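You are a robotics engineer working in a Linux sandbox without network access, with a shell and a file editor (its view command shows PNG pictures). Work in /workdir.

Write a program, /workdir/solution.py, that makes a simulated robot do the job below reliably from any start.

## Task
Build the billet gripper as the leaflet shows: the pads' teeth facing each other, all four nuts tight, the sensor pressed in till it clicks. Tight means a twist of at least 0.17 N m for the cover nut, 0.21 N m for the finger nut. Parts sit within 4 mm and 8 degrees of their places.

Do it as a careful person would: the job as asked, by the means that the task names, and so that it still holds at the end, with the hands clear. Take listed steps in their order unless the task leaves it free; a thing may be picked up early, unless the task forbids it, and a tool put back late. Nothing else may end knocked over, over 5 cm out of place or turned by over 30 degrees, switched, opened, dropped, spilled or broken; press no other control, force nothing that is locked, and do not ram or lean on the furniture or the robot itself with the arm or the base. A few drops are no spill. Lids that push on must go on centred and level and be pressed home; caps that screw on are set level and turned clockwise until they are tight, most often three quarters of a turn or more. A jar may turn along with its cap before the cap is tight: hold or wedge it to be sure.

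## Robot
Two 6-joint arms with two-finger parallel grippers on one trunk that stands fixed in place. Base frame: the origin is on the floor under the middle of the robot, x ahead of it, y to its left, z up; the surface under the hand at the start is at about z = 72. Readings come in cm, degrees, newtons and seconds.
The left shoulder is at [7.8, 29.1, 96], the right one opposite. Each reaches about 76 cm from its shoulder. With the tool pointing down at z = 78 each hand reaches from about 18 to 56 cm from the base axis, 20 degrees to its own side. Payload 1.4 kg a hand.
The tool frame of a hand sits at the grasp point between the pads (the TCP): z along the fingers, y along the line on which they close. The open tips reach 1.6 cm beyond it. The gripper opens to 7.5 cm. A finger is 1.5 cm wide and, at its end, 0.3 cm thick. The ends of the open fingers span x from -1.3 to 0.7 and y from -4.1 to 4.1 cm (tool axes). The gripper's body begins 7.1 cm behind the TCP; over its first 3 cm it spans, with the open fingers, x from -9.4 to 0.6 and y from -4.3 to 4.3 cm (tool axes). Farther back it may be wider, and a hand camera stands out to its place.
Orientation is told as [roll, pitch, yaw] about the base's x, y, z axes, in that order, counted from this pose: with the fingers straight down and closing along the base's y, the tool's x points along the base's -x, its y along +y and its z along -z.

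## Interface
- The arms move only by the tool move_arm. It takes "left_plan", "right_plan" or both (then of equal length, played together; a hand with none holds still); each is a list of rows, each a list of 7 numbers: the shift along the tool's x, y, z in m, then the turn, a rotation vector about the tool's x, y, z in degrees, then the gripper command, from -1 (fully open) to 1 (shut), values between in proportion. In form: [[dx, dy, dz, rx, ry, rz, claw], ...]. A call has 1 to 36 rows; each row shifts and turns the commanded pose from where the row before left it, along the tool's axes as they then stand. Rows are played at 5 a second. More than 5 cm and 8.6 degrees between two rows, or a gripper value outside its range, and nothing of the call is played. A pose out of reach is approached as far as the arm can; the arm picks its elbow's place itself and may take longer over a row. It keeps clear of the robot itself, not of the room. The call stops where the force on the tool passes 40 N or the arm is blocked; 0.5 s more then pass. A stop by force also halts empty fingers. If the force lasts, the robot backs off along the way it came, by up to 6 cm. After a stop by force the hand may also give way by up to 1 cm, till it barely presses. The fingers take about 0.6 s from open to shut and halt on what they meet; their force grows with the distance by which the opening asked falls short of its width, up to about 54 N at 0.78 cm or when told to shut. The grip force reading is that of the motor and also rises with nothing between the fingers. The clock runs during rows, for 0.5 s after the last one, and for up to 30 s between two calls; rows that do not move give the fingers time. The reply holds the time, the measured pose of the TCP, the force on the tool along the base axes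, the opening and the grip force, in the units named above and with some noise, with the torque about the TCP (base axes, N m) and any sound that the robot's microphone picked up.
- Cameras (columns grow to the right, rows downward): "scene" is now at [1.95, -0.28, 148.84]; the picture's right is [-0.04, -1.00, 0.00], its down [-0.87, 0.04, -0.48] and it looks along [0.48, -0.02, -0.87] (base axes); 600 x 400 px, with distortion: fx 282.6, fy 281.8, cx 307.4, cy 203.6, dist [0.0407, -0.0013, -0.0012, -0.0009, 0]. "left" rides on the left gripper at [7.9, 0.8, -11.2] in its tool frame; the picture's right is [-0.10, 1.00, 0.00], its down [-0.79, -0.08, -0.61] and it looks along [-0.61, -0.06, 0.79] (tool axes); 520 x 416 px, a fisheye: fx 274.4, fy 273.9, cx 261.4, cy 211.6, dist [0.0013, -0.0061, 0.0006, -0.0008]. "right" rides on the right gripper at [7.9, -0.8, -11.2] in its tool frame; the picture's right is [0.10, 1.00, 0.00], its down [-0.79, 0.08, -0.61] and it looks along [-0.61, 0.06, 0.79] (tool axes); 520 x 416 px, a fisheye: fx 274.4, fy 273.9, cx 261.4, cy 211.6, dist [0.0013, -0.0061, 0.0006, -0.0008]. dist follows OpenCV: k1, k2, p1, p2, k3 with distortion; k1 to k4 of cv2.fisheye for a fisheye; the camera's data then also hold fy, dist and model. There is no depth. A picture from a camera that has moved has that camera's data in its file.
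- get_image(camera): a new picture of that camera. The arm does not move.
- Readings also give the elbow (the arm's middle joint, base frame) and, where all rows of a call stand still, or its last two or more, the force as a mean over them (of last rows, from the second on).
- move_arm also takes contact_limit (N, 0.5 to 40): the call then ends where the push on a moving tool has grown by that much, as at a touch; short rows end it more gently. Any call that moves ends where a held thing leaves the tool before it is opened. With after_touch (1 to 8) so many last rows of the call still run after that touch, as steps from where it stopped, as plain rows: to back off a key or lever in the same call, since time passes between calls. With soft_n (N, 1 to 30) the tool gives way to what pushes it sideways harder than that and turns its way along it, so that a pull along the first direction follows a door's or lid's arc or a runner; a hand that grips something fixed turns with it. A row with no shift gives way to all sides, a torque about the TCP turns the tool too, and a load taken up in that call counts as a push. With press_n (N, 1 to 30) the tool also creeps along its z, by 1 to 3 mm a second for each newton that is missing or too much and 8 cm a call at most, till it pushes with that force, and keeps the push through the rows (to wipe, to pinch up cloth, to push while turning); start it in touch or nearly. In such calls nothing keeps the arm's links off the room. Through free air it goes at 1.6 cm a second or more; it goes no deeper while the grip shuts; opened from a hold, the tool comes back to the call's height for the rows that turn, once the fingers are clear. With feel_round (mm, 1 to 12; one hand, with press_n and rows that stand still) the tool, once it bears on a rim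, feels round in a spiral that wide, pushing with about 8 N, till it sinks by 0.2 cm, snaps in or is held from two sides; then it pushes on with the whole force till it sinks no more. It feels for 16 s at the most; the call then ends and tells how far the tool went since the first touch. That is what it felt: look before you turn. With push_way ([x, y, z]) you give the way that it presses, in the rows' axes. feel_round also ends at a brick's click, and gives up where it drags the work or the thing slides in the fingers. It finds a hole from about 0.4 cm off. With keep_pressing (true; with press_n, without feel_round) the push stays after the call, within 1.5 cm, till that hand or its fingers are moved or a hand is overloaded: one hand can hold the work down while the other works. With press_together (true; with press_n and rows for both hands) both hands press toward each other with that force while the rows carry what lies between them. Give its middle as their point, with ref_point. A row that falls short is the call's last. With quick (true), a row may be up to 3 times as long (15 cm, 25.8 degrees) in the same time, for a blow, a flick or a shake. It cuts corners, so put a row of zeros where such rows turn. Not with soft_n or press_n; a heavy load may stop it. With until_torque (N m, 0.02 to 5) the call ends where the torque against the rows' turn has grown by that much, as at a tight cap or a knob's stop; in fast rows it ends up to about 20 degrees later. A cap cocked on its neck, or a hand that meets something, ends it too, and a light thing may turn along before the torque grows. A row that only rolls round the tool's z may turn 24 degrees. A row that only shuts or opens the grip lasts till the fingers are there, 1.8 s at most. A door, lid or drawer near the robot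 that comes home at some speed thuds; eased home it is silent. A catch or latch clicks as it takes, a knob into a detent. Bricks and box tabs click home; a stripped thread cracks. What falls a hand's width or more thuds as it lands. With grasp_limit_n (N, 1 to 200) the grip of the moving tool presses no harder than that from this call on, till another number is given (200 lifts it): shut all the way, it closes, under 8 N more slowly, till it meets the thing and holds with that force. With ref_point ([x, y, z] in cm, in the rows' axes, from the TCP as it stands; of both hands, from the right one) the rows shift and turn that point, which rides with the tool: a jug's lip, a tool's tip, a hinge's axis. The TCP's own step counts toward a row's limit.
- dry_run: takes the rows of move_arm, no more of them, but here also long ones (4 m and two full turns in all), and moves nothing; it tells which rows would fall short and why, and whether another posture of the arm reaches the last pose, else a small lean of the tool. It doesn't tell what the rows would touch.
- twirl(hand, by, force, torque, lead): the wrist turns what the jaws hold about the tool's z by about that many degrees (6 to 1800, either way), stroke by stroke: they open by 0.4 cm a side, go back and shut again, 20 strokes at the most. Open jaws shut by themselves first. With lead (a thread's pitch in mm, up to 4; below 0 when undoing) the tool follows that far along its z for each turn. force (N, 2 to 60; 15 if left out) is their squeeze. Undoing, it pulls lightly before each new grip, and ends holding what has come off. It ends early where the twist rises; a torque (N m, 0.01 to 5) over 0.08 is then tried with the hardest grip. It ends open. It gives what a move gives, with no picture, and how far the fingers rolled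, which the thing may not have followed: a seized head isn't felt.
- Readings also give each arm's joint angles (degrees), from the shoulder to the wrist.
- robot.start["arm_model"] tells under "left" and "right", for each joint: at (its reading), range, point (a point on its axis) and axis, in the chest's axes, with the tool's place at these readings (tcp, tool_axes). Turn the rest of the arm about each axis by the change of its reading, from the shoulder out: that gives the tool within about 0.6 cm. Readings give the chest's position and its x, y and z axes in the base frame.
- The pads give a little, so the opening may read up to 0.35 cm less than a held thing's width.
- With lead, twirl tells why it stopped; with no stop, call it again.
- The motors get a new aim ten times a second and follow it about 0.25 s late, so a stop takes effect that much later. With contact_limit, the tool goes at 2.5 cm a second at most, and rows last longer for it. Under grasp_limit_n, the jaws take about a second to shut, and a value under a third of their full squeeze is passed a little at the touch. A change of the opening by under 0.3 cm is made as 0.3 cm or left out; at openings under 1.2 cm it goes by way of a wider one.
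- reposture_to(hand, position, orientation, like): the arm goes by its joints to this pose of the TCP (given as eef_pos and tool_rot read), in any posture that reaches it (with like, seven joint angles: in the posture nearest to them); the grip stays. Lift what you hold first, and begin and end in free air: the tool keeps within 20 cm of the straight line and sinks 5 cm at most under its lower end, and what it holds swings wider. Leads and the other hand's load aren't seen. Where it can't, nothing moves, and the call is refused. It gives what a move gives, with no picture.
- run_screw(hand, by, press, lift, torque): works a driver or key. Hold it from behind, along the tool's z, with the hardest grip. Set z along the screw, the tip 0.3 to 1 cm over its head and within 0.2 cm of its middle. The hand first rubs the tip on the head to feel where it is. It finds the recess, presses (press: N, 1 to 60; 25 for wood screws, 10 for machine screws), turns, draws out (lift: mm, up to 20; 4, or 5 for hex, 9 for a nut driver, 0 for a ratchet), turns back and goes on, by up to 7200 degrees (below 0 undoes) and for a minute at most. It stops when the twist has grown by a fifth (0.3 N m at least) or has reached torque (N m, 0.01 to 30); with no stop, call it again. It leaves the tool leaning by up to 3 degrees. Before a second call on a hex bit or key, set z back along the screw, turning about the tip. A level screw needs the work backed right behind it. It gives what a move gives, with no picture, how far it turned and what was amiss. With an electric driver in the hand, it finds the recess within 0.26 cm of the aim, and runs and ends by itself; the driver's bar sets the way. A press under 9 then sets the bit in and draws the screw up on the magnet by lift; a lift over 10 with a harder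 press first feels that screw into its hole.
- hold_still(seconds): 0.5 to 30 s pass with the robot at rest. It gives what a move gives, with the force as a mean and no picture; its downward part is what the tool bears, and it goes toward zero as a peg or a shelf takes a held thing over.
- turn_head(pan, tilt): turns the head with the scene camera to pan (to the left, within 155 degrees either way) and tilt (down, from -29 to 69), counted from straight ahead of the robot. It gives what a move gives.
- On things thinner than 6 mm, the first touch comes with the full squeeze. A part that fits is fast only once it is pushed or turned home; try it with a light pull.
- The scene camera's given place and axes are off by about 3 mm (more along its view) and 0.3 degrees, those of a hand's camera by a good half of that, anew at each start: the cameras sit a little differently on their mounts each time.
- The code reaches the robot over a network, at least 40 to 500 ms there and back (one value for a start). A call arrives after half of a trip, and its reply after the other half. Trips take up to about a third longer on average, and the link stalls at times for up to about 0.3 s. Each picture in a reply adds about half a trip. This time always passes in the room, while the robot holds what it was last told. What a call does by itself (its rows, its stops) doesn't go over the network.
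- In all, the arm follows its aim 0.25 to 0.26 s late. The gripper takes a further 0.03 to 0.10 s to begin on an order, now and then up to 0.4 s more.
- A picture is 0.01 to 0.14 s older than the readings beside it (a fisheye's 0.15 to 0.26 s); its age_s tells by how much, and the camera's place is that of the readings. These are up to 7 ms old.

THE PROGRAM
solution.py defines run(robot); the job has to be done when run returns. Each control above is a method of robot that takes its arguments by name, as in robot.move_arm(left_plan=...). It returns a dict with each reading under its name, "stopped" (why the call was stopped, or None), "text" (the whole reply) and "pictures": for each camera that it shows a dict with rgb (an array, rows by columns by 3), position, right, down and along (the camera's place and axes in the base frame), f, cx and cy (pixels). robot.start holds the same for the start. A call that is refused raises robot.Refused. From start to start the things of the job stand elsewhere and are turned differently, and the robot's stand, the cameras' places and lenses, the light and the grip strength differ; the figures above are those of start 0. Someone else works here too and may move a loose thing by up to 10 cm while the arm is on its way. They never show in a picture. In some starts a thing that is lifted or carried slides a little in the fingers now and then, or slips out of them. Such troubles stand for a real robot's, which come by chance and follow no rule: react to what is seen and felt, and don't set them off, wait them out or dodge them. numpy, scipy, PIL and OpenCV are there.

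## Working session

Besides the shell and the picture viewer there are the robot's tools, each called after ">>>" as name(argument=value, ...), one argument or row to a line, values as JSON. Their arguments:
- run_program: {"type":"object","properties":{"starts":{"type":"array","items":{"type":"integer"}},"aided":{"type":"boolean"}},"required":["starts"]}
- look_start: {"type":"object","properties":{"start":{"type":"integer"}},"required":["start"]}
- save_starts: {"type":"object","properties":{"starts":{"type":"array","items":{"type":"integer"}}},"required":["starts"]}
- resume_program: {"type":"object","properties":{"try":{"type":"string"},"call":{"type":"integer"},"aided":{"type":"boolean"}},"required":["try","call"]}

Start 0 reads:
time: 0.0
left_eef_pos: [29.42, 16.11, 97.29]
left_tool_rot: [0.3, -0.4, -0.1]
left_force: [0.1, 0.2, 0.0]
left_torque: [-0.01, -0.02, 0.0]
left_opening: 7.5
left_gripper_force: 0.1
left_joint angles: [26.8, 8.2, 0.0, 97.3, 74.2, 90.4, 26.7]
left_elbow: [11.2, 27.4, 122.1]
right_eef_pos: [27.35, -44.55, 97.09]
right_tool_rot: [-0.8, 0.2, -0.3]
right_force: [-0.1, -0.2, -0.9]
right_torque: [0.03, 0.0, 0.02]
right_opening: 7.5
right_gripper_force: 0.0
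right_joint angles: [-29.1, 5.0, 0.0, 101.5, 73.3, 90.8, -28.8]
right_elbow: [9.79, -32.12, 122.3]
chest position: [0.01, 0.0, 96.01]
chest axes: [[1.0, 0.0, 0.0], [0.0, 1.0, 0.0], [0.0, 0.0, 1.0]]
head pan, tilt: [-2.5, 61.0]
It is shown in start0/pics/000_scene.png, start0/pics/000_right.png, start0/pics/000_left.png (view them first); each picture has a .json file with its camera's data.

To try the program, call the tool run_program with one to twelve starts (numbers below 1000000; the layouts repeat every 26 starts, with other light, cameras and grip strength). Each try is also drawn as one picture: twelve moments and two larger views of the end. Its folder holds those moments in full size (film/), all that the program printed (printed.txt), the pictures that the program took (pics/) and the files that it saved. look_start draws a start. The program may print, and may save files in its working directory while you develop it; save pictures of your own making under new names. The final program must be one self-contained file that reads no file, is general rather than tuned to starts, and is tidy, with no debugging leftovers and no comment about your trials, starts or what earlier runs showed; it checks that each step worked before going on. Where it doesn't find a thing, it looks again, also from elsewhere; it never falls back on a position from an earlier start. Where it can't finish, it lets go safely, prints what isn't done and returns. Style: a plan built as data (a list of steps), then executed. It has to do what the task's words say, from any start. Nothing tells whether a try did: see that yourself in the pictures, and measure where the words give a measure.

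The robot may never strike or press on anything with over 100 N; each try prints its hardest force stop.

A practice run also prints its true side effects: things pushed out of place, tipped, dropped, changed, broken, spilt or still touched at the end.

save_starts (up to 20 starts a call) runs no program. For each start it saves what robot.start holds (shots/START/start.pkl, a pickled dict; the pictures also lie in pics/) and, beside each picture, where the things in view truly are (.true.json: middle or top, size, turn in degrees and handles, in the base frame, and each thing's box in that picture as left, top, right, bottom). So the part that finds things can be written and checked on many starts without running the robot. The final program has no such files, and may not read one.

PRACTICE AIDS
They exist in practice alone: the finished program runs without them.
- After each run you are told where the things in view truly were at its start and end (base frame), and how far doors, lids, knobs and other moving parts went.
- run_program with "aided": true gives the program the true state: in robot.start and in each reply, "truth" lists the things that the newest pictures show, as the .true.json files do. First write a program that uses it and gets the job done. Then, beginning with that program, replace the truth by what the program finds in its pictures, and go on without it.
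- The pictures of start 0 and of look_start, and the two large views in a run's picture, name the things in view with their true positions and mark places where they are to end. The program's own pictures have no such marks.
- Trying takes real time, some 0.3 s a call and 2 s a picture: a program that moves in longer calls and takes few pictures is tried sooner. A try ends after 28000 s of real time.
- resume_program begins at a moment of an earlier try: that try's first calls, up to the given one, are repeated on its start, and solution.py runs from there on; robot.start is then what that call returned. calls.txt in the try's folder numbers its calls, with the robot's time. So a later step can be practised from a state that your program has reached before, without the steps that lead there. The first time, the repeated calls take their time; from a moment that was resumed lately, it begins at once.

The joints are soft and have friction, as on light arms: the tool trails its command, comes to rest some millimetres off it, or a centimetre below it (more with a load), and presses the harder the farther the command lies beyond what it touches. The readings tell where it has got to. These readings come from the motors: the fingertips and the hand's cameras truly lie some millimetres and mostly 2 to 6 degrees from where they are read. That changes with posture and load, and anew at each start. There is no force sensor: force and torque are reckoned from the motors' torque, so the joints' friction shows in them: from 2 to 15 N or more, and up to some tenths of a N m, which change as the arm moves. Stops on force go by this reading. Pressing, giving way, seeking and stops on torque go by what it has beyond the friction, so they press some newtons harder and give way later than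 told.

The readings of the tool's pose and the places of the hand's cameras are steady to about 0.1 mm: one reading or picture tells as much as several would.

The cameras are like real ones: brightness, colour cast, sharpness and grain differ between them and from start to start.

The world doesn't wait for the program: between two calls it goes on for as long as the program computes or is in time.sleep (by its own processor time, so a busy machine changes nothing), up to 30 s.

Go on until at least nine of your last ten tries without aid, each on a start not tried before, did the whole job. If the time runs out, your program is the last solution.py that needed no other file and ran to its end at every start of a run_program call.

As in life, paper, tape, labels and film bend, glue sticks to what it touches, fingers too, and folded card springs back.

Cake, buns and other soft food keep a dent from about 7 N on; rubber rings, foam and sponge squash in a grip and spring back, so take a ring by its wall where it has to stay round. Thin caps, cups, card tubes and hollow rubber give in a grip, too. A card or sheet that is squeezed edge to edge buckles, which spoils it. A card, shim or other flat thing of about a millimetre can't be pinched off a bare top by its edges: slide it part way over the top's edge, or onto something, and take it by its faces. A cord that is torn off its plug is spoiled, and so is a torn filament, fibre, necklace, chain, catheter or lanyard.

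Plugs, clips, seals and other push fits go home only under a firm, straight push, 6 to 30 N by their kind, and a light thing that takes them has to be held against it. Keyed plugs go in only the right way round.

```bash
cd /workdir; ls -laR . | head -50; cat start0/pics/*.json; nproc; free -g; python3 --version
```

```text
.:
total 16
drwxr-xr-x  4 agent agent 4096 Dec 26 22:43 .
drwxr-xr-x 22 root  root  4096 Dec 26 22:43 ..
drwxr-xr-x  2 agent agent 4096 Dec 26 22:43 pics
drwxr-xr-x  3 agent agent 4096 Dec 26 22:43 start0

./pics:
total 8
drwxr-xr-x 2 agent agent 4096 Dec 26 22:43 .
drwxr-xr-x 4 agent agent 4096 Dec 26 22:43 ..

./start0:
total 12
drwxr-xr-x 3 agent agent 4096 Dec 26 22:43 .
drwxr-xr-x 4 agent agent 4096 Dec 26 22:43 ..
drwxr-xr-x 2 agent agent 4096 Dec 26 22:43 pics

./start0/pics:
total 972
drwxr-xr-x 2 agent agent   4096 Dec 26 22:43 .
drwxr-xr-x 3 agent agent   4096 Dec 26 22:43 ..
-rw-r--r-- 1 agent agent    273 Jan  1  1970 000_left.json
-rw-r--r-- 1 agent agent 263515 Jan  1  1970 000_left.png
-rw-r--r-- 1 agent agent    274 Jan  1  1970 000_right.json
-rw-r--r-- 1 agent agent 322662 Jan  1  1970 000_right.png
-rw-r--r-- 1 agent agent    274 Jan  1  1970 000_scene.json
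-rw-r--r-- 1 agent agent 382917 Jan  1  1970 000_scene.png
{"position": [21.44, 16.9, 108.51], "right": [0.0987, 0.9951, 0.0045], "down": [0.7827, -0.0804, 0.6172], "along": [0.6145, -0.0574, -0.7868], "f": 274.4, "cx": 261.4, "cy": 211.6, "fy": 273.9, "dist": [0.0013, -0.0061, 0.0006, -0.0008], "model": "fisheye", "age_s": 0.199}{"position": [19.51, -45.24, 108.35], "right": [-0.0931, 0.9956, -0.014], "down": [0.7893, 0.0823, 0.6085], "along": [0.6069, 0.0456, -0.7934], "f": 274.4, "cx": 261.4, "cy": 211.6, "fy": 273.9, "dist": [0.0013, -0.0061, 0.0006, -0.0008], "model": "fisheye", "age_s": 0.218}{"position": [1.95, -0.28, 148.84], "right": [-0.0434, -0.9991, 0.0], "down": [-0.8737, 0.0379, -0.485], "along": [0.4846, -0.021, -0.8745], "f": 282.6, "cx": 307.4, "cy": 203.6, "fy": 281.8, "dist": [0.0407, -0.0013, -0.0012, -0.0009, 0], "model": "radial", "age_s": 0.138}2
               total        used        free      shared  buff/cache   available
Mem:               3           0           3           0           0           3
Swap:              0           0           0
Python 3.13.15
```

View /workdir/start0/pics/000_scene.png

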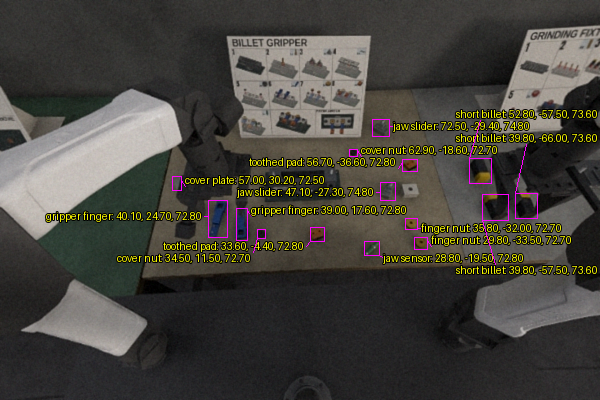

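View /workdir/start0/pics/000_right.png

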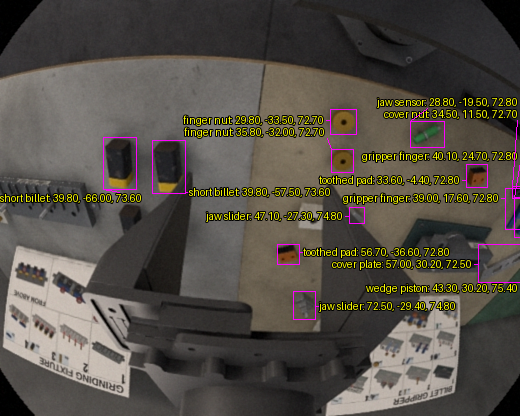

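View /workdir/start0/pics/000_left.png

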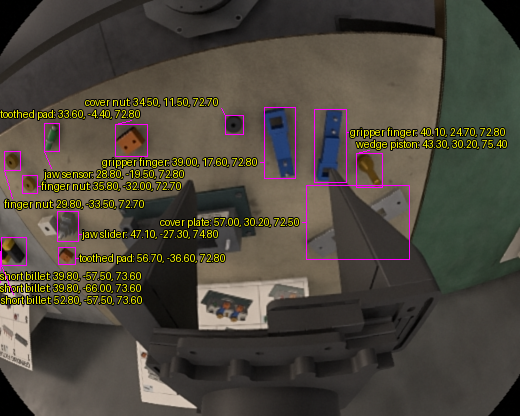

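>>> save_starts(
  starts=[0,1,2,3,4,5,6,7,8,9,10,11,12],
)

```text
shots/0: start.pkl, pics/000_scene.true.json, pics/000_right.true.json, pics/000_left.true.json
shots/1: start.pkl, pics/000_scene.true.json, pics/000_right.true.json, pics/000_left.true.json
shots/2: start.pkl, pics/000_scene.true.json, pics/000_right.true.json, pics/000_left.true.json
shots/3: start.pkl, pics/000_scene.true.json, pics/000_right.true.json, pics/000_left.true.json
shots/4: start.pkl, pics/000_scene.true.json, pics/000_right.true.json, pics/000_left.true.json
shots/5: start.pkl, pics/000_scene.true.json, pics/000_right.true.json, pics/000_left.true.json
shots/6: start.pkl, pics/000_scene.true.json, pics/000_right.true.json, pics/000_left.true.json
shots/7: start.pkl, pics/000_scene.true.json, pics/000_right.true.json, pics/000_left.true.json
shots/8: start.pkl, pics/000_scene.true.json, pics/000_right.true.json, pics/000_left.true.json
shots/9: start.pkl, pics/000_scene.true.json, pics/000_right.true.json, pics/000_left.true.json
shots/10: start.pkl, pics/000_scene.true.json, pics/000_right.true.json, pics/000_left.true.json
shots/11: start.pkl, pics/000_scene.true.json, pics/000_right.true.json, pics/000_left.true.json
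shots/12: start.pkl, pics/000_scene.true.json, pics/000_right.true.json, pics/000_left.true.json
```

```bash
cd /workdir; ls -R shots | head -40; cat shots/0/pics/*scene*.true.json
```

```text
shots:
0
1
10
11
12
2
3
4
5
6
7
8
9

shots/0:
pics
start.pkl

shots/0/pics:
000_left.json
000_left.png
000_left.true.json
000_right.json
000_right.png
000_right.true.json
000_scene.json
000_scene.png
000_scene.true.json

shots/1:
pics
start.pkl

shots/1/pics:
000_left.json
000_left.png
000_left.true.json
000_right.json
000_right.png
{"time_s": 0.0, "things": [{"name": "wedge piston", "centre": [43.3, 30.2, 75.4], "size": [2.5, 2.5, 6.8], "yaw": 148.0, "tilt": 0, "foot_top_z": [72.0, 78.8]}, {"name": "cover plate", "centre": [57.0, 30.2, 72.5], "size": [20.0, 5.6, 1.0], "yaw": -58.0, "tilt": 0, "foot_top_z": [72.0, 73.0], "box": [172, 176, 181, 190]}, {"name": "jaw slider", "centre": [47.1, -27.3, 74.8], "size": [4.9, 2.5, 5.6], "yaw": -29.0, "tilt": 0, "foot_top_z": [72.0, 77.6], "box": [380, 182, 395, 200]}, {"name": "gripper finger", "centre": [39.0, 17.6, 72.8], "size": [2.8, 11.1, 1.7], "yaw": 94.0, "tilt": 0, "foot_top_z": [72.0, 73.7], "box": [236, 208, 247, 240]}, {"name": "toothed pad", "centre": [33.6, -4.4, 72.8], "size": [3.0, 3.4, 1.6], "yaw": -162.0, "tilt": 0, "foot_top_z": [72.0, 73.6], "box": [310, 227, 324, 241]}, {"name": "jaw slider", "centre": [72.5, -29.4, 74.8], "size": [4.9, 2.5, 5.6], "yaw": -133.0, "tilt": 0, "foot_top_z": [72.0, 77.6], "box": [372, 119, 389, 136]}, {"name": "gripper finger", "centre": [40.1, 24.7, 72.8], "size": [2.8, 11.1, 1.7], "yaw": -99.0, "tilt": 0, "foot_top_z": [72.0, 73.7], "box": [208, 200, 227, 237]}, {"name": "toothed pad", "centre": [56.7, -36.6, 72.8], "size": [3.0, 3.4, 1.6], "yaw": -154.0, "tilt": 0, "foot_top_z": [72.0, 73.6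], "box": [402, 159, 417, 171]}, {"name": "cover nut", "centre": [62.9, -18.6, 72.7], "size": [2.4, 2.4, 1.4], "yaw": 8.0, "tilt": 0, "foot_top_z": [72.0, 73.4], "box": [349, 149, 357, 156]}, {"name": "finger nut", "centre": [29.8, -33.5, 72.7], "size": [3.2, 3.2, 1.5], "yaw": 145.0, "tilt": 0, "foot_top_z": [72.0, 73.5], "box": [414, 237, 427, 249]}, {"name": "cover nut", "centre": [34.5, 11.5, 72.7], "size": [2.4, 2.4, 1.4], "yaw": -35.0, "tilt": 0, "foot_top_z": [72.0, 73.4], "box": [257, 229, 265, 238]}, {"name": "finger nut", "centre": [35.8, -32.0, 72.7], "size": [3.2, 3.2, 1.5], "yaw": 116.0, "tilt": 0, "foot_top_z": [72.0, 73.5], "box": [405, 218, 417, 229]}, {"name": "jaw sensor", "centre": [28.8, -19.5, 72.8], "size": [1.7, 1.7, 5.1], "yaw": -141.0, "tilt": 94, "foot_top_z": [71.8, 73.8], "box": [364, 241, 379, 255]}, {"name": "short billet", "centre": [39.8, -57.5, 73.6], "size": [3.3, 7.0, 3.3], "yaw": -87.0, "tilt": 0, "foot_top_z": [72.0, 75.3], "box": [482, 194, 508, 220]}, {"name": "short billet", "centre": [39.8, -66.0, 73.6], "size": [3.3, 7.0, 3.3], "yaw": -94.0, "tilt": 0, "foot_top_z": [72.0, 75.3], "box": [515, 193, 537, 218]}, {"name": "short billet", "centre": [52.8, -57.5, 73.6], "size": [3.3, 7.0, 3.3], "yaw": 88.0, "tilt": 0, "foot_top_z": [72.0, 75.3], "box": [469, 158, 491, 183]}]}
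```

>>> save_starts(
  starts=[13,14,15,16,17,18,19,20,21,22,23,24,25],
)

```text
shots/13: start.pkl, pics/000_scene.true.json, pics/000_right.true.json, pics/000_left.true.json
shots/14: start.pkl, pics/000_scene.true.json, pics/000_right.true.json, pics/000_left.true.json
shots/15: start.pkl, pics/000_scene.true.json, pics/000_right.true.json, pics/000_left.true.json
shots/16: start.pkl, pics/000_scene.true.json, pics/000_right.true.json, pics/000_left.true.json
shots/17: start.pkl, pics/000_scene.true.json, pics/000_right.true.json, pics/000_left.true.json
shots/18: start.pkl, pics/000_scene.true.json, pics/000_right.true.json, pics/000_left.true.json
shots/19: start.pkl, pics/000_scene.true.json, pics/000_right.true.json, pics/000_left.true.json
shots/20: start.pkl, pics/000_scene.true.json, pics/000_right.true.json, pics/000_left.true.json
shots/21: start.pkl, pics/000_scene.true.json, pics/000_right.true.json, pics/000_left.true.json
shots/22: start.pkl, pics/000_scene.true.json, pics/000_right.true.json, pics/000_left.true.json
shots/23: start.pkl, pics/000_scene.true.json, pics/000_right.true.json, pics/000_left.true.json
shots/24: start.pkl, pics/000_scene.true.json, pics/000_right.true.json, pics/000_left.true.json
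shots/25: start.pkl, pics/000_scene.true.json, pics/000_right.true.json, pics/000_left.true.json
```

```bash
cd /workdir; python3 -c "
import pickle, json
s=pickle.load(open('shots/0/start.pkl','rb'))
for k,v in s.items():
    if k=='pictures':
        for c,p in v.items():
            print(c,{a:(b if a!='rgb' else b.shape) for a,b in p.items()})
    else: print(k,':',v)
"; python3 -c "
import cv2, scipy, numpy, PIL; print(cv2.__version__, scipy.__version__, numpy.__version__, PIL.__version__)"; pip list 2>/dev/null; which gcc g++ cc
```

```text
stopped : None
text : time: 0.0
left_eef_pos: [29.42, 16.11, 97.29]
left_tool_rot: [0.3, -0.4, -0.1]
left_force: [0.1, 0.2, 0.0]
left_torque: [-0.01, -0.02, 0.0]
left_opening: 7.5
left_gripper_force: 0.1
left_joint angles: [26.8, 8.2, 0.0, 97.3, 74.2, 90.4, 26.7]
left_elbow: [11.2, 27.4, 122.1]
right_eef_pos: [27.35, -44.55, 97.09]
right_tool_rot: [-0.8, 0.2, -0.3]
right_force: [-0.1, -0.2, -0.9]
right_torque: [0.03, 0.0, 0.02]
right_opening: 7.5
right_gripper_force: 0.0
right_joint angles: [-29.1, 5.0, 0.0, 101.5, 73.3, 90.8, -28.8]
right_elbow: [9.79, -32.12, 122.3]
chest position: [0.01, 0.0, 96.01]
chest axes: [[1.0, 0.0, 0.0], [0.0, 1.0, 0.0], [0.0, 0.0, 1.0]]
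head pan, tilt: [-2.5, 61.0]
time : 0.0
left_eef_pos : [29.42, 16.11, 97.29]
left_tool_rot : [0.3, -0.4, -0.1]
left_force : [0.1, 0.2, 0.0]
left_torque : [-0.01, -0.02, 0.0]
left_opening : 7.5
left_gripper_force : 0.1
left_joint angles : [26.8, 8.2, 0.0, 97.3, 74.2, 90.4, 26.7]
left_elbow : [11.2, 27.4, 122.1]
right_eef_pos : [27.35, -44.55, 97.09]
right_tool_rot : [-0.8, 0.2, -0.3]
right_force : [-0.1, -0.2, -0.9]
right_torque : [0.03, 0.0, 0.02]
right_opening : 7.5
right_gripper_force : 0.0
right_joint angles : [-29.1, 5.0, 0.0, 101.5, 73.3, 90.8, -28.8]
right_elbow : [9.79, -32.12, 122.3]
chest position : [0.01, 0.0, 96.01]
chest axes : [[1.0, 0.0, 0.0], [0.0, 1.0, 0.0], [0.0, 0.0, 1.0]]
head pan, tilt : [-2.5, 61.0]
scene {'position': array([  1.95,  -0.28, 148.84]), 'right': array([-0.0434, -0.9991,  0.    ]), 'down': array([-0.8737,  0.0379, -0.485 ]), 'along': array([ 0.4846, -0.021 , -0.8745]), 'f': 282.6, 'cx': 307.4, 'cy': 203.6, 'fy': 281.8, 'dist': array([ 0.0407, -0.0013, -0.0012, -0.0009,  0.    ]), 'model': 'radial', 'age_s': 0.138, 'rgb': (400, 600, 3)}
right {'position': array([ 19.51, -45.24, 108.35]), 'right': array([-0.0931,  0.9956, -0.014 ]), 'down': array([0.7893, 0.0823, 0.6085]), 'along': array([ 0.6069,  0.0456, -0.7934]), 'f': 274.4, 'cx': 261.4, 'cy': 211.6, 'fy': 273.9, 'dist': array([ 0.0013, -0.0061,  0.0006, -0.0008]), 'model': 'fisheye', 'age_s': 0.218, 'rgb': (416, 520, 3)}
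left {'position': array([ 21.44,  16.9 , 108.51]), 'right': array([0.0987, 0.9951, 0.0045]), 'down': array([ 0.7827, -0.0804,  0.6172]), 'along': array([ 0.6145, -0.0574, -0.7868]), 'f': 274.4, 'cx': 261.4, 'cy': 211.6, 'fy': 273.9, 'dist': array([ 0.0013, -0.0061,  0.0006, -0.0008]), 'model': 'fisheye', 'age_s': 0.199, 'rgb': (416, 520, 3)}
arm_model : {'left': {'at': [26.75, 8.24, 0.0, 97.28, 74.24, 90.42, 26.66], 'range': [[-148.0, 173.0], [-88.0, 118.0], [0.0, 0.0], [2.0, 175.0], [-88.0, 88.0], [2.0, 178.0], [-118.0, 118.0]], 'point': [[6.0, 30.0, -4.09], [7.78, 29.1, 0.0], [7.78, 29.1, 0.0], [11.16, 27.39, 26.13], [33.68, 16.05, 25.35], [37.23, 14.26, 17.97], [33.73, 16.05, 14.42]], 'axis': [[0.0, 0.0, -1.0], [0.4501, 0.893, 0.0], [0.0, 0.0, 0.0], [0.4501, 0.893, 0.0], [0.4501, 0.893, 0.0], [0.893, -0.4501, 0.0042], [-0.007, -0.0046, 1.0]], 'slides': [False, False, False, False, False, False, False], 'tcp': [29.42, 16.12, 1.29], 'tool_axes': [[-1.0, 0.0016, -0.007], [0.0015, 1.0, 0.0046], [0.007, 0.0046, -1.0]]}, 'right': {'at': [-29.06, 5.02, 0.0, 101.49, 73.27, 90.78, -28.78], 'range': [[-148.0, 173.0], [-88.0, 118.0], [0.0, 0.0], [2.0, 175.0], [-88.0, 88.0], [2.0, 178.0], [-118.0, 118.0]], 'point': [[6.0, -30.0, -4.09], [7.75, -30.97, 0.0], [7.75, -30.97, 0.0], [9.77, -32.09, 26.3], [31.79, -44.33, 25.09], [35.27, -46.26, 17.7], [31.8, -44.39, 14.16]], 'axis': [[0.0, 0.0, 1.0], [0.4857, 0.8741, 0.0], [0.0, 0.0, 0.0], [0.4857, 0.8741, 0.0], [0.4857, 0.8741, 0.0], [-0.8741, 0.4857, -0.0039], [-0.0032, -0.0137, -0.9999]], 'slides': [False, False, False, False, False, False, False], 'tcp': [27.36, -44.55, 1.07], 'tool_axes': [[-1.0, 0.0049, 0.0031], [0.0048, 0.9999, -0.0137], [-0.0032, -0.0137, -0.9999]]}}
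4.12.0 1.16.1 2.3.5 12.3.0which: no gcc in (/usr/local/sbin:/usr/local/bin:/usr/sbin:/usr/bin:/sbin:/bin)
which: no g++ in (/usr/local/sbin:/usr/local/bin:/usr/sbin:/usr/bin:/sbin:/bin)
which: no cc in (/usr/local/sbin:/usr/local/bin:/usr/sbin:/usr/bin:/sbin:/bin)
```

>>> look_start(
  start=1,
)

```text
time: 0.0
left_eef_pos: [32.53, 26.58, 99.8]
left_tool_rot: [-0.2, -0.1, -0.1]
left_force: [-0.2, 0.2, -0.6]
left_torque: [0.0, 0.02, 0.0]
left_opening: 7.5
left_gripper_force: 0.1
left_joint angles: [6.2, 8.5, 0.0, 91.3, 80.1, 89.8, 6.1]
left_elbow: [11.91, 29.39, 122.1]
right_eef_pos: [26.72, -5.12, 97.32]
right_tool_rot: [0.6, 0.1, 0.2]
right_force: [0.2, -0.2, -0.6]
right_torque: [0.04, 0.01, -0.01]
right_opening: 7.5
right_gripper_force: 0.1
right_joint angles: [44.5, 17.7, 0.0, 85.7, 76.3, 89.5, 44.3]
right_elbow: [13.1, -23.02, 121.17]
chest position: [0.02, 0.01, 96.0]
chest axes: [[1.0, 0.0, 0.0], [0.0, 1.0, 0.0], [0.0, 0.0, 1.0]]
head pan, tilt: [8.6, 60.9]
pictures: runs/003_start1/pics/000_scene.png, runs/003_start1/pics/000_right.png, runs/003_start1/pics/000_left.png
```

View /workdir/runs/003_start1/pics/000_scene.png

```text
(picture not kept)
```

```bash
cd /workdir; mkdir -p v; python3 -c "
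import cv2, numpy as np
ims=[cv2.imread(f'shots/{i}/pics/000_scene.png') for i in range(6)]
m=np.vstack([np.hstack(ims[0:2]),np.hstack(ims[2:4]),np.hstack(ims[4:6])])
cv2.imwrite('v/a.png',m)
im=ims[0][25:145,220:380]
cv2.imwrite('v/b.png',cv2.resize(im,None,fx=7,fy=7,interpolation=cv2.INTER_CUBIC))
"
```

```text
(no output)
```

View /workdir/v/a.png

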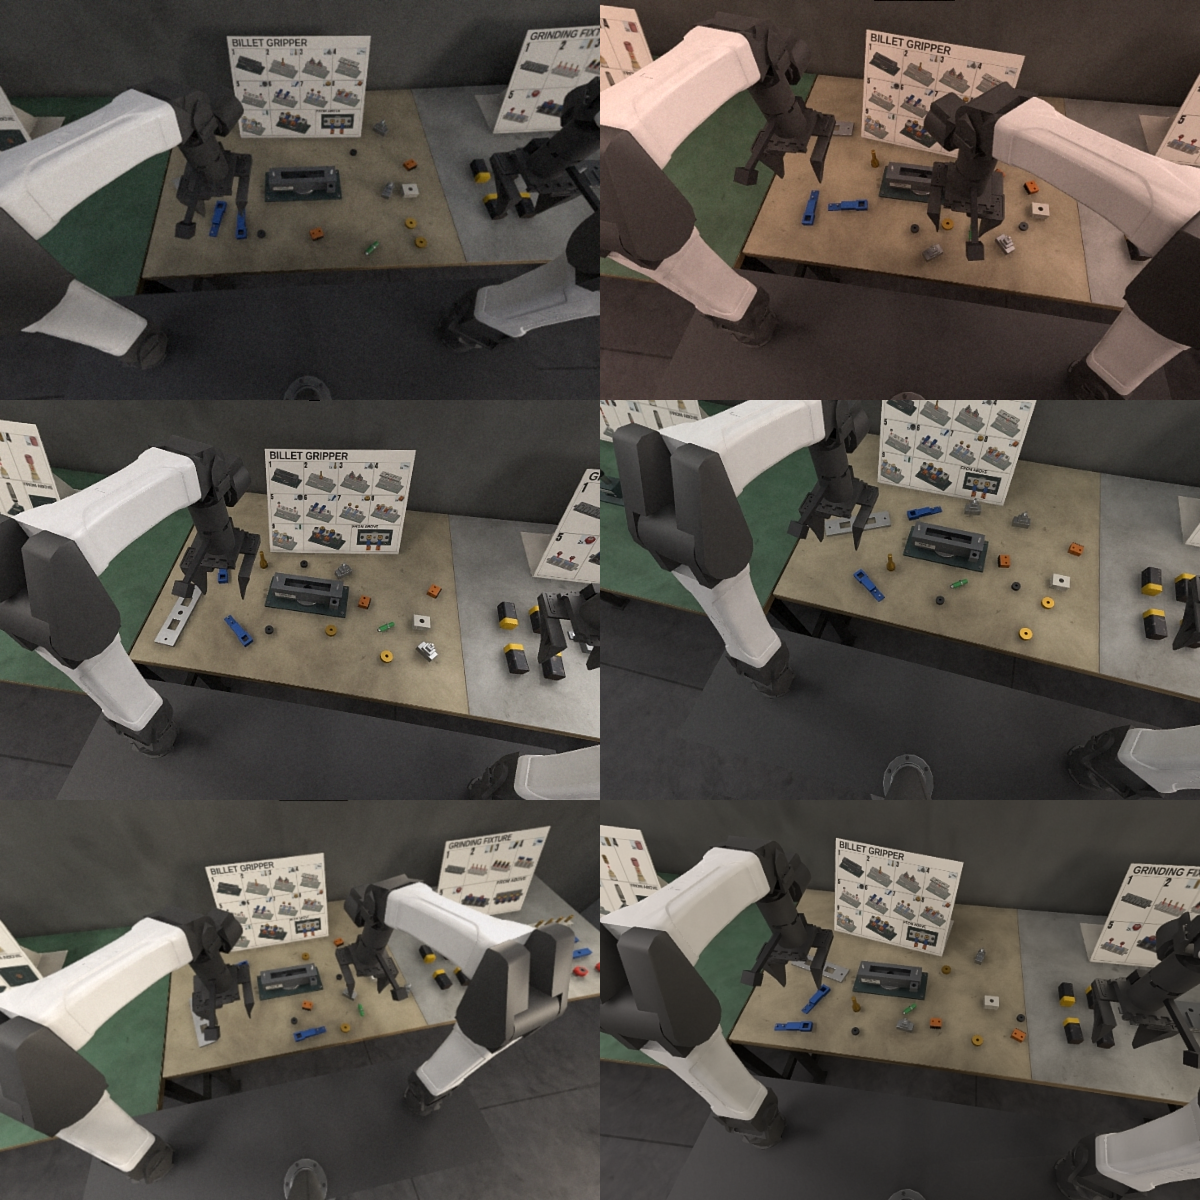

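View /workdir/v/b.png

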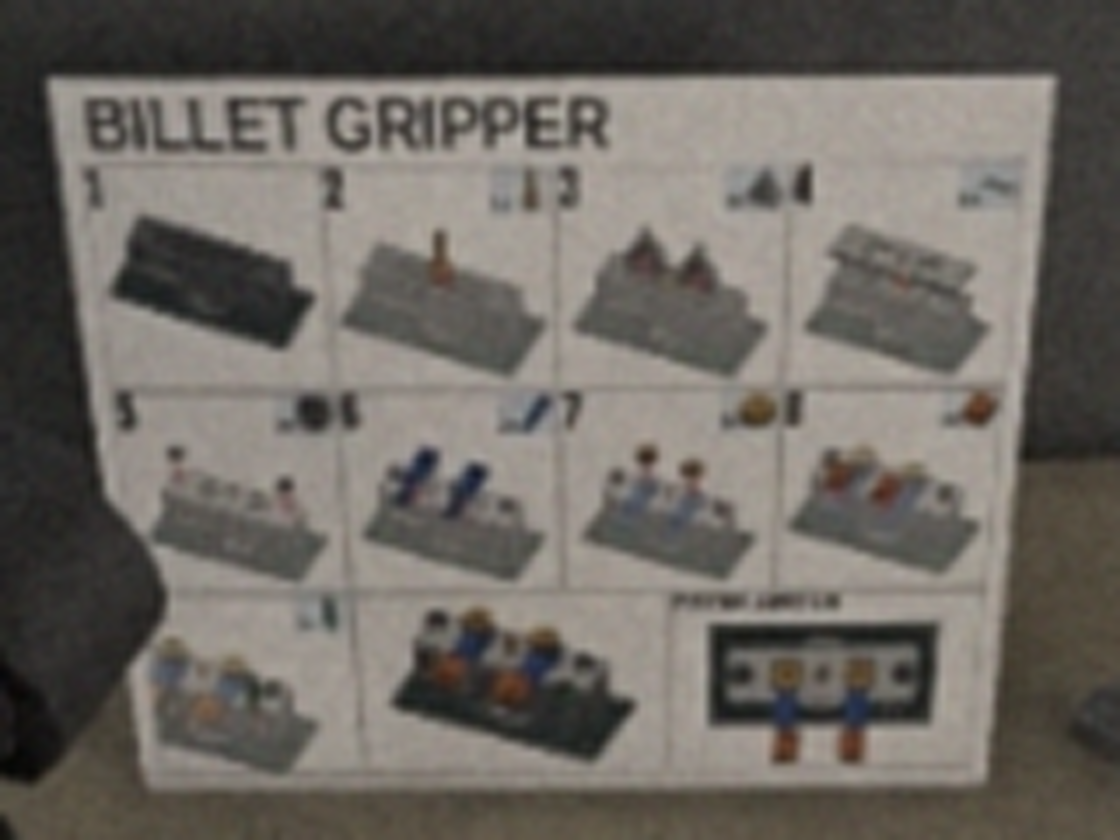

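```bash
cd /workdir; cat > tr.py <<'E'
import json,glob,pickle
def truth(i):
    out=[]
    for c in ('scene','left','right'):
        for t in json.load(open(f'shots/{i}/pics/000_{c}.true.json'))['things']:
            if not any(o['name']==t['name'] and o['centre']==t['centre'] for o in out): out.append(t)
    return out
E
python3 -c "
from tr import *
import collections
by=collections.defaultdict(list)
for i in range(26):
    T=truth(i)
    s=pickle.load(open(f'shots/{i}/start.pkl','rb'))
    print(i,s['left_eef_pos'],s['right_eef_pos'],s['head pan, tilt'],s['pictures']['scene']['position'],s['pictures']['scene']['f'],s['pictures']['left']['f'],len(T))
    for t in T: by[t['name']].append((i,*t['centre'],t['yaw'],t['tilt']))
for k,v in by.items():
    print(k,len(v)); 
    if 'billet' not in k: print('  ',' '.join(f'[{a[0]}:{a[1]:.0f},{a[2]:.0f},{a[3]},{a[4]:.0f},{a[5]}]' for a in v))
"
```

```text
0 [29.42, 16.11, 97.29] [27.35, -44.55, 97.09] [-2.5, 61.0] [  1.95  -0.28 148.84] 282.6 274.4 16
1 [32.53, 26.58, 99.8] [26.72, -5.12, 97.32] [8.6, 60.9] [  1.89   0.97 148.86] 308.7 274.4 13
2 [32.32, 22.61, 99.37] [29.44, -41.16, 97.05] [9.2, 58.7] [  2.12   1.09 149.1 ] 304.8 274.4 16
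3 [34.48, 24.7, 97.24] [28.15, -43.56, 97.11] [14.6, 65.3] [  1.23   1.51 148.37] 304.0 274.4 16
4 [31.39, 10.98, 97.36] [31.99, -22.96, 97.26] [-11.7, 59.9] [  1.94  -1.35 148.97] 243.7 274.4 13
5 [33.52, 28.58, 99.94] [30.63, -37.64, 96.97] [8.3, 58.8] [  2.13   0.98 149.1 ] 279.4 274.4 16
6 [34.43, 30.32, 97.34] [30.87, -37.66, 96.9] [19.4, 64.1] [  1.22   2.04 148.49] 250.3 274.4 16
7 [31.32, 11.11, 97.35] [34.27, -19.6, 97.27] [-0.1, 60.7] [ 1.9800e+00 -1.0000e-02  1.4887e+02] 278.8 274.4 13
8 [28.45, 27.48, 101.8] [30.26, -38.75, 97.19] [8.7, 59.5] [  2.03   1.02 149.01] 283.9 274.4 16
9 [28.52, 17.46, 101.3] [28.58, -42.6, 96.95] [10.3, 61.5] [  1.79   1.16 148.78] 304.6 274.4 16
10 [26.89, -5.03, 97.6] [15.77, -54.38, 97.36] [-36.9, 57.3] [  0.97  -4.18 149.28] 272.0 274.4 16
11 [31.84, 10.47, 97.36] [31.56, -23.62, 97.29] [-10.9, 61.3] [  1.81  -1.23 148.81] 241.9 274.4 13
12 [32.47, 30.21, 97.32] [30.13, -39.21, 96.94] [6.8, 62.7] [  1.7    0.76 148.64] 291.7 274.4 16
13 [27.63, 28.36, 97.21] [26.84, -4.61, 97.38] [2.7, 61.6] [  1.87   0.31 148.77] 274.3 274.4 13
14 [32.18, 30.0, 97.32] [30.88, -37.18, 96.89] [8.5, 60.0] [  1.99   0.98 148.95] 268.7 274.4 16
15 [25.7, 29.48, 101.71] [30.72, -38.0, 99.68] [27.8, 60.8] [  1.21   3.06 148.86] 243.6 274.4 16
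16 [27.37, 1.44, 97.43] [28.07, -27.58, 97.25] [-32.0, 56.6] [  1.38  -3.73 149.36] 238.1 274.4 13
17 [33.98, 20.47, 97.3] [28.56, -42.18, 97.12] [5.2, 60.1] [  2.03   0.61 148.95] 236.3 274.4 16
18 [31.85, 10.73, 97.35] [29.62, -15.36, 102.15] [-5.8, 57.6] [  2.3   -0.7  149.24] 280.5 274.4 13
19 [27.4, 28.45, 97.21] [31.25, -36.08, 97.08] [12.9, 59.8] [  1.92   1.49 148.98] 236.7 274.4 16
20 [31.98, 9.14, 97.43] [30.28, -13.61, 99.93] [-11.2, 60.7] [  1.86  -1.27 148.87] 246.9 274.4 13
21 [26.79, 4.96, 97.43] [33.18, -21.38, 97.3] [2.2, 59.2] [  2.15   0.26 149.05] 261.2 274.4 14
22 [29.45, 15.54, 99.37] [28.8, -42.78, 101.59] [18.0, 63.4] [  1.36   1.94 148.58] 233.1 274.4 16
23 [29.65, 25.98, 103.13] [29.17, -41.34, 96.93] [7.6, 58.6] [  2.16   0.9  149.11] 261.3 274.4 16
24 [28.75, 16.66, 101.98] [28.64, -42.32, 97.03] [0.9, 61.4] [1.900e+00 1.000e-01 1.488e+02] 284.3 274.4 16
25 [26.04, 8.53, 100.05] [30.27, -13.98, 100.25] [-25.4, 56.0] [  1.82  -3.05 149.44] 314.8 274.4 13
wedge piston 26
   [0:43,30,75.4,148,0] [1:56,19,75.4,70,0] [2:60,25,75.4,-122,0] [3:45,18,75.4,107,0] [4:56,17,75.4,119,0] [5:44,23,75.4,-108,0] [6:30,28,75.4,-68,0] [7:59,18,75.4,70,0] [8:45,16,75.4,-136,0] [9:46,12,75.4,-45,0] [10:61,-38,75.4,41,0] [11:37,-14,75.4,-85,0] [12:28,20,75.4,-90,0] [13:44,28,75.4,-3,0] [14:35,30,75.4,116,0] [15:31,32,75.4,-16,0] [16:52,-17,75.4,143,0] [17:61,2,75.4,76,0] [18:47,7,75.4,-66,0] [19:38,30,75.4,68,0] [20:64,-6,75.4,73,0] [21:36,-14,75.4,-163,0] [22:33,22,75.4,-24,0] [23:62,1,75.4,125,0] [24:28,32,75.4,8,0] [25:39,6,75.4,137,0]
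cover plate 26
   [0:57,30,72.5,-58,0] [1:68,39,72.5,95,0] [2:39,44,72.5,175,0] [3:58,32,72.5,-64,0] [4:46,26,72.5,-169,0] [5:58,39,72.5,75,0] [6:56,34,72.5,0,0] [7:66,29,72.5,7,0] [8:61,53,72.5,-89,0] [9:50,42,72.5,39,0] [10:74,-22,72.5,-20,0] [11:64,21,72.5,34,0] [12:59,36,72.5,-118,0] [13:49,50,72.5,-65,0] [14:55,40,72.5,73,0] [15:36,50,72.5,168,0] [16:75,-13,72.5,9,0] [17:57,33,72.5,-70,0] [18:54,31,72.5,45,0] [19:58,30,72.5,-52,0] [20:66,33,72.5,-27,0] [21:65,25,72.5,160,0] [22:56,39,72.5,71,0] [23:55,48,72.5,76,0] [24:63,28,72.5,72,0] [25:67,-6,72.5,70,0]
jaw slider 52
   [0:47,-27,74.8,-29,0] [0:72,-29,74.8,-133,0] [1:30,-1,74.8,127,0] [1:35,-20,74.8,38,0] [2:61,-1,74.8,127,0] [2:38,-25,74.8,48,0] [3:72,-1,74.8,99,0] [3:71,-16,74.8,92,0] [4:46,-27,74.8,-134,0] [4:43,-48,74.8,-37,0] [5:40,7,74.8,-98,0] [5:70,-15,74.8,-15,0] [6:64,3,74.8,179,0] [6:38,-23,74.8,104,0] [7:29,-2,74.8,-13,0] [7:37,-31,74.8,157,0] [8:62,-15,74.8,58,0] [8:63,-22,74.8,-148,0] [9:67,10,74.8,-88,0] [9:67,-2,74.8,-53,0] [10:42,-61,74.8,66,0] [10:29,-51,74.8,-46,0] [11:40,-21,74.8,-37,0] [11:50,-30,74.8,136,0] [12:30,-3,74.8,121,0] [12:41,-33,74.8,178,0] [13:57,-14,74.8,21,0] [13:62,-26,74.8,46,0] [14:37,-0,74.8,6,0] [14:54,-10,74.8,-53,0] [15:75,-6,74.8,-64,0] [15:57,-5,74.8,82,0] [16:17,-58,74.8,42,0] [16:60,-42,74.8,-138,0] [17:49,-17,74.8,-62,0] [17:35,-18,74.8,-121,0] [18:50,-28,74.8,-124,0] [18:40,-37,74.8,18,0] [19:53,-7,74.8,-7,0] [19:60,-20,74.8,65,0] [20:36,-8,74.8,-85,0] [20:65,3,74.8,-109,0] [21:38,-21,74.8,156,0] [21:46,1,74.8,69,0] [22:42,-5,74.8,-55,0] [22:31,-28,74.8,169,0] [23:35,-19,74.8,-48,0] [23:58,-6,74.8,41,0] [24:32,10,74.8,50,0] [24:29,-1,74.8,97,0] [25:35,-32,74.8,30,0] [25:56,-19,74.8,-13,0]
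gripper finger 52
   [0:39,18,72.8,94,0] [0:40,25,72.8,-99,0] [1:39,34,72.8,96,0] [1:41,24,72.8,-169,0] [2:36,26,72.8,140,0] [2:57,37,72.8,106,0] [3:38,22,72.8,-34,0] [3:68,13,72.8,31,0] [4:67,14,72.8,-170,0] [4:34,-9,72.8,7,0] [5:46,37,72.8,-114,0] [5:35,40,72.8,-173,0] [6:37,46,72.8,-103,0] [6:40,22,72.8,168,0] [7:33,32,72.8,-15,0] [7:39,-8,72.8,33,0] [8:51,50,72.8,13,0] [8:43,34,72.8,-165,0] [9:66,38,72.8,170,0] [9:44,23,72.8,33,0] [10:58,-7,72.8,87,0] [10:54,-20,72.8,-122,0] [11:44,33,72.8,129,0] [11:46,18,72.8,129,0] [12:31,36,72.8,-143,0] [12:42,34,72.8,96,0] [13:35,12,72.8,73,0] [13:37,35,72.8,164,0] [14:39,53,72.8,109,0] [14:64,21,72.8,32,0] [15:33,12,72.8,-52,0] [15:53,45,72.8,-179,0] [16:64,4,72.8,-145,0] [16:60,-6,72.8,-125,0] [17:37,42,72.8,-161,0] [17:39,26,72.8,-68,0] [18:42,-3,72.8,-48,0] [18:40,14,72.8,172,0] [19:41,54,72.8,-120,0] [19:50,46,72.8,86,0] [20:37,14,72.8,-32,0] [20:62,15,72.8,69,0] [21:43,33,72.8,88,0] [21:41,19,72.8,132,0] [22:36,12,72.8,59,0] [22:57,25,72.8,88,0] [23:42,48,72.8,-127,0] [23:36,27,72.8,70,0] [24:34,24,72.8,-126,0] [24:48,25,72.8,2,0] [25:63,15,72.8,105,0] [25:50,18,72.8,114,0]
toothed pad 52
   [0:34,-4,72.8,-162,0] [0:57,-37,72.8,-154,0] [1:57,-18,72.8,52,0] [1:54,-27,72.8,115,0] [2:51,-8,72.8,-100,0] [2:58,-28,72.8,-116,0] [3:64,-33,72.8,-13,0] [3:55,-13,72.8,101,0] [4:44,-10,72.8,154,0] [4:72,-30,72.8,-163,0] [5:42,-2,72.8,-177,0] [5:42,-27,72.8,-25,0] [6:57,-11,72.8,14,0] [6:54,-17,72.8,80,0] [7:64,-7,72.8,-105,0] [7:60,-18,72.8,-101,0] [8:43,0,72.8,-119,0] [8:55,-12,72.8,29,0] [9:41,-12,72.8,139,0] [9:37,-1,72.8,-25,0] [10:16,-49,72.8,105,0] [10:55,-50,72.8,-52,0] [11:33,-1,72.8,18,0] [11:42,-48,72.8,-134,0] [12:35,5,72.8,-30,0] [12:34,-16,72.8,20,0] [13:35,-11,72.8,-45,0] [13:40,-19,72.8,-34,0] [14:39,-27,72.8,-115,0] [14:30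,14,72.8,60,0] [15:54,32,72.8,121,0] [15:34,-8,72.8,27,0] [16:42,-59,72.8,-71,0] [16:22,-41,72.8,89,0] [17:33,-33,72.8,-107,0] [17:63,17,72.8,13,0] [18:49,-19,72.8,64,0] [18:63,-40,72.8,107,0] [19:34,-22,72.8,137,0] [19:29,-4,72.8,105,0] [20:51,-18,72.8,-115,0] [20:43,1,72.8,-94,0] [21:56,-38,72.8,58,0] [21:45,-22,72.8,-151,0] [22:60,-28,72.8,89,0] [22:41,-21,72.8,175,0] [23:54,-18,72.8,-29,0] [23:53,-29,72.8,36,0] [24:38,-28,72.8,-104,0] [24:38,-37,72.8,135,0] [25:47,4,72.8,-132,0] [25:18,-34,72.8,92,0]
cover nut 52
   [0:63,-19,72.7,8,0] [0:34,12,72.7,-35,0] [1:37,4,72.7,148,0] [1:41,-25,72.7,177,0] [2:62,12,72.7,141,0] [2:38,18,72.7,149,0] [3:38,2,72.7,152,0] [3:48,-18,72.7,-34,0] [4:39,-5,72.7,33,0] [4:54,-25,72.7,147,0] [5:36,21,72.7,-93,0] [5:48,-28,72.7,21,0] [6:39,-13,72.7,-64,0] [6:61,-27,72.7,1,0] [7:44,-17,72.7,113,0] [7:52,-17,72.7,-15,0] [8:68,-1,72.7,-164,0] [8:67,23,72.7,149,0] [9:37,-27,72.7,-143,0] [9:40,9,72.7,-101,0] [10:38,-55,72.7,-150,0] [10:31,-35,72.7,82,0] [11:40,2,72.7,42,0] [11:34,-27,72.7,84,0] [12:63,-1,72.7,81,0] [12:52,-17,72.7,-122,0] [13:38,-29,72.7,89,0] [13:28,-20,72.7,-166,0] [14:37,17,72.7,-40,0] [14:64,-16,72.7,154,0] [15:47,-14,72.7,-18,0] [15:63,14,72.7,20,0] [16:31,-35,72.7,-50,0] [16:42,-48,72.7,95,0] [17:37,12,72.7,-8,0] [17:62,-3,72.7,-41,0] [18:48,-37,72.7,65,0] [18:70,-12,72.7,-66,0] [19:60,5,72.7,104,0] [19:37,21,72.7,-114,0] [20:32,0,72.7,-159,0] [20:42,-27,72.7,-38,0] [21:55,-28,72.7,-144,0] [21:45,-9,72.7,-66,0] [22:59,-11,72.7,144,0] [22:28,5,72.7,96,0] [23:41,6,72.7,30,0] [23:39,-8,72.7,88,0] [24:53,22,72.7,68,0] [24:61,0,72.7,-79,0] [25:17,-23,72.7,163,0] [25:30,-8,72.7,72,0]
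finger nut 52
   [0:30,-34,72.7,145,0] [0:36,-32,72.7,116,0] [1:51,-14,72.7,-34,0] [1:39,-4,72.7,12,0] [2:35,-15,72.7,116,0] [2:40,1,72.7,-36,0] [3:34,-21,72.7,-177,0] [3:45,-26,72.7,42,0] [4:33,-21,72.7,-70,0] [4:67,-14,72.7,-124,0] [5:63,-4,72.7,-171,0] [5:38,-15,72.7,-60,0] [6:29,17,72.7,-70,0] [6:35,-5,72.7,-33,0] [7:33,-37,72.7,146,0] [7:52,-29,72.7,-169,0] [8:36,-7,72.7,14,0] [8:46,-14,72.7,-152,0] [9:46,-4,72.7,130,0] [9:58,-23,72.7,84,0] [10:33,-23,72.7,18,0] [10:7,-62,72.7,44,0] [11:41,-31,72.7,-177,0] [11:59,-47,72.7,-23,0] [12:38,14,72.7,166,0] [12:59,-11,72.7,164,0] [13:38,-4,72.7,-40,0] [13:30,-26,72.7,69,0] [14:40,-12,72.7,-132,0] [14:63,-3,72.7,98,0] [15:58,8,72.7,38,0] [15:30,-24,72.7,115,0] [16:48,-53,72.7,92,0] [16:31,-61,72.7,155,0] [17:55,-14,72.7,-39,0] [17:38,-29,72.7,-77,0] [18:54,-2,72.7,55,0] [18:39,-21,72.7,-69,0] [19:59,-4,72.7,9,0] [19:35,2,72.7,-136,0] [20:53,-28,72.7,-178,0] [20:65,-13,72.7,154,0] [21:43,-35,72.7,137,0] [21:39,-4,72.7,-74,0] [22:33,-17,72.7,-111,0] [22:34,2,72.7,41,0] [23:46,-3,72.7,-111,0] [23:52,-11,72.7,-87,0] [24:28,-28,72.7,-107,0] [24:40,-7,72.7,129,0] [25:43,-27,72.7,13,0] [25:36,-5,72.7,39,0]
jaw sensor 26
   [0:29,-20,72.8,-141,94] [1:38,-11,72.8,-90,94] [2:44,-14,72.8,-147,94] [3:45,-2,72.8,-144,94] [4:39,-29,72.8,84,94] [5:46,6,72.8,-135,94] [6:76,-16,72.8,-17,94] [7:38,-23,72.8,-143,94] [8:38,-17,72.8,50,94] [9:51,-20,72.8,29,94] [10:50,-55,72.8,53,94] [11:33,-35,72.8,156,94] [12:73,-26,72.8,46,94] [13:46,-4,72.8,3,94] [14:40,8,72.8,-55,94] [15:49,-4,72.8,-100,94] [16:34,-42,72.8,-115,94] [17:59,-8,72.8,-76,94] [18:45,-13,72.8,107,94] [19:44,-6,72.8,-45,94] [20:33,-19,72.8,-117,94] [21:46,-42,72.8,-163,94] [22:48,-8,72.8,17,94] [23:41,-24,72.8,165,94] [24:51,-15,72.8,82,94] [25:25,-12,72.8,150,94]
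short billet 49
```

```bash
cd /workdir; cat > geo.py <<'E'
import numpy as np, cv2, json
from scipy.spatial.transform import Rotation as Rot
R0=np.diag([-1.,1,-1])
def rpy2R(r): return Rot.from_euler('xyz',r,degrees=True).as_matrix()@R0
def R2rpy(R): return Rot.from_matrix(R@R0).as_euler('xyz',degrees=True)
class Cam:
    def __init__(s,p):
        s.p=np.array(p['position'],float); R=np.array([p['right'],p['down'],p['along']],float).T
        u,_,v=np.linalg.svd(R); s.R=u@v
        s.fx=p['f']; s.fy=p.get('fy',p['f']); s.cx=p['cx']; s.cy=p['cy']; s.d=np.array(p['dist'],float); s.fish=p['model']=='fisheye'
        s.K=np.array([[s.fx,0,s.cx],[0,s.fy,s.cy],[0,0,1]])
    def proj(s,P):
        P=np.asarray(P,float); Q=(P.reshape(-1,3)-s.p)@s.R
        if s.fish:
            r=np.hypot(Q[:,0],Q[:,1]); t=np.arctan2(r,Q[:,2]); t2=t*t
            td=t*(1+t2*(s.d[0]+t2*(s.d[1]+t2*(s.d[2]+t2*s.d[3]))))
            k=td/np.maximum(r,1e-9); uv=np.stack([s.cx+s.fx*k*Q[:,0],s.cy+s.fy*k*Q[:,1]],1)
        else:
            uv=cv2.projectPoints(Q,np.zeros(3),np.zeros(3),s.K,s.d)[0][:,0]
        return uv.reshape(P.shape[:-1]+(2,))
    def ray(s,uv):
        uv=np.asarray(uv,float); q=uv.reshape(-1,2)
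        if s.fish:
            x=(q[:,0]-s.cx)/s.fx; y=(q[:,1]-s.cy)/s.fy; td=np.hypot(x,y); t=td.copy()
            for _ in range(6):
                t2=t*t; t=td/(1+t2*(s.d[0]+t2*(s.d[1]+t2*(s.d[2]+t2*s.d[3]))))
            k=np.sin(t)/np.maximum(td,1e-9); D=np.stack([x*k,y*k,np.cos(t)],1)
        else:
            n=cv2.undistortPoints(q[:,None],s.K,s.d)[:,0]; D=np.c_[n,np.ones(len(n))]; D/=np.linalg.norm(D,axis=1)[:,None]
        return (D@s.R.T).reshape(uv.shape[:-1]+(3,))
    def hit(s,uv,z):
        d=s.ray(uv); return s.p+d*((z-s.p[2])/d[...,2])[...,None]
E
python3 -c "
from geo import *
c=Cam(json.load(open('shots/0/pics/000_scene.json')))
for uv in [(265,201),(340,198),(339,170),(268,172),(409,189),(240,137),(365,135),(143,278),(467,262),(413,90)]: print(uv,c.hit(uv,72))
"
cat > solution.py <<'E'
import numpy as np, pickle, os, sys
from scipy.spatial.transform import Rotation as Rot
R0=np.diag([-1.,1,-1])
def rpy2R(r): return Rot.from_euler('xyz',r,degrees=True).as_matrix()@R0
def run(robot):
    print(os.getcwd(), os.listdir('.'), sys.version, os.path.exists('/workdir/geo.py'), os.cpu_count())
    print([a for a in dir(robot) if not a.startswith('_')])
    st={'r':robot.start}
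    cmd={h:(np.array(robot.start[h+'_eef_pos']),rpy2R(robot.start[h+'_tool_rot'])) for h in('left','right')}
    def go(h,p,rpy,claw=-1,show=False):
        p=np.array(p,float);R=rpy2R(rpy);p0,Ra=cmd[h]
        rv=Rot.from_matrix(Ra.T@R).as_rotvec()
        n=int(max(1,np.ceil(np.linalg.norm(p-p0)/2.5),np.ceil(np.degrees(np.linalg.norm(rv))/6)))
        rows=[];Rc=Ra
        for i in range(n):
            rows.append([*(Rc.T@(p-p0)/n/100),*np.degrees(rv/n),claw]);Rc=Rc@Rot.from_rotvec(rv/n).as_matrix()
        r=robot.move_arm(**{h+'_plan':[[float(x) for x in w] for w in rows]})
        cmd[h]=(p,R)
        print('GO',h,p,rpy,'->',r[h+'_eef_pos'],r[h+'_tool_rot'],r[h+'_force'],r[h+'_joint angles'],r['stopped'],r['time'],list(r['pictures']))
        if show: print(r['text']); print(r.keys())
        r=robot.get_image(camera=h)
        if show: print(r['text']); print(r.keys()); print(r.get('truth'))
    go('left',[45,10,97],[0,-30,0],show=True)
    go('left',[58,8,97],[0,-35,0])
    go('left',[62,6,92],[0,-35,0])
    go('left',[62,-4,92],[0,-35,0])
    go('left',[62,-4,84],[0,-35,0])
    go('left',[62,6,84],[0,-35,0])
    go('left',[50,0,88],[0,0,0])
    go('left',[49,0,82],[0,0,0])
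    go('left',[49,-6,82],[0,0,0])
    go('left',[49,5,82],[0,0,0])
    go('left',[46,0,84],[0,30,0])
    go('left',[42,-5,84],[0,30,0])
    go('left',[40,21,84],[0,0,0])
    go('left',[38,21,80],[0,20,0])
    go('left',[44,26,85],[0,0,0])
    go('left',[56,30,82],[0,0,0])
    go('left',[54,30,82],[0,25,0])
    go('left',[35,25,97],[0,0,0])
    go('right',[47,-30,85],[0,0,0])
    go('right',[48,-30,81],[0,0,0])
    go('right',[46,-30,82],[0,30,0])
    go('right',[57,-36,79],[0,0,0])
    go('right',[50,-30,88],[0,0,0])
    go('right',[33,-32,80],[0,0,0])
    go('right',[29,-20,78],[0,0,0])
    go('right',[33,-4,78],[0,0,0])
    go('right',[30,-30,95],[0,0,0])
    print(robot.get_image(camera='scene')['text'])
E
```

```text
(265, 201) [46.02844316 11.05296005 72.        ]
(340, 198) [ 46.09769928 -12.45106929  72.        ]
(339, 170) [ 56.86848113 -13.18269461  72.        ]
(268, 172) [57.06826573 10.37529938 72.        ]
(409, 189) [ 48.43535081 -34.70023865  72.        ]
(240, 137) [72.67976429 20.62698666 72.        ]
(365, 135) [ 71.72970472 -23.93783417  72.        ]
(143, 278) [23.60274078 42.7484659  72.        ]
(467, 262) [ 24.13659103 -45.30463715  72.        ]
(413, 90) [ 93.97760469 -45.96745989  72.        ]
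```

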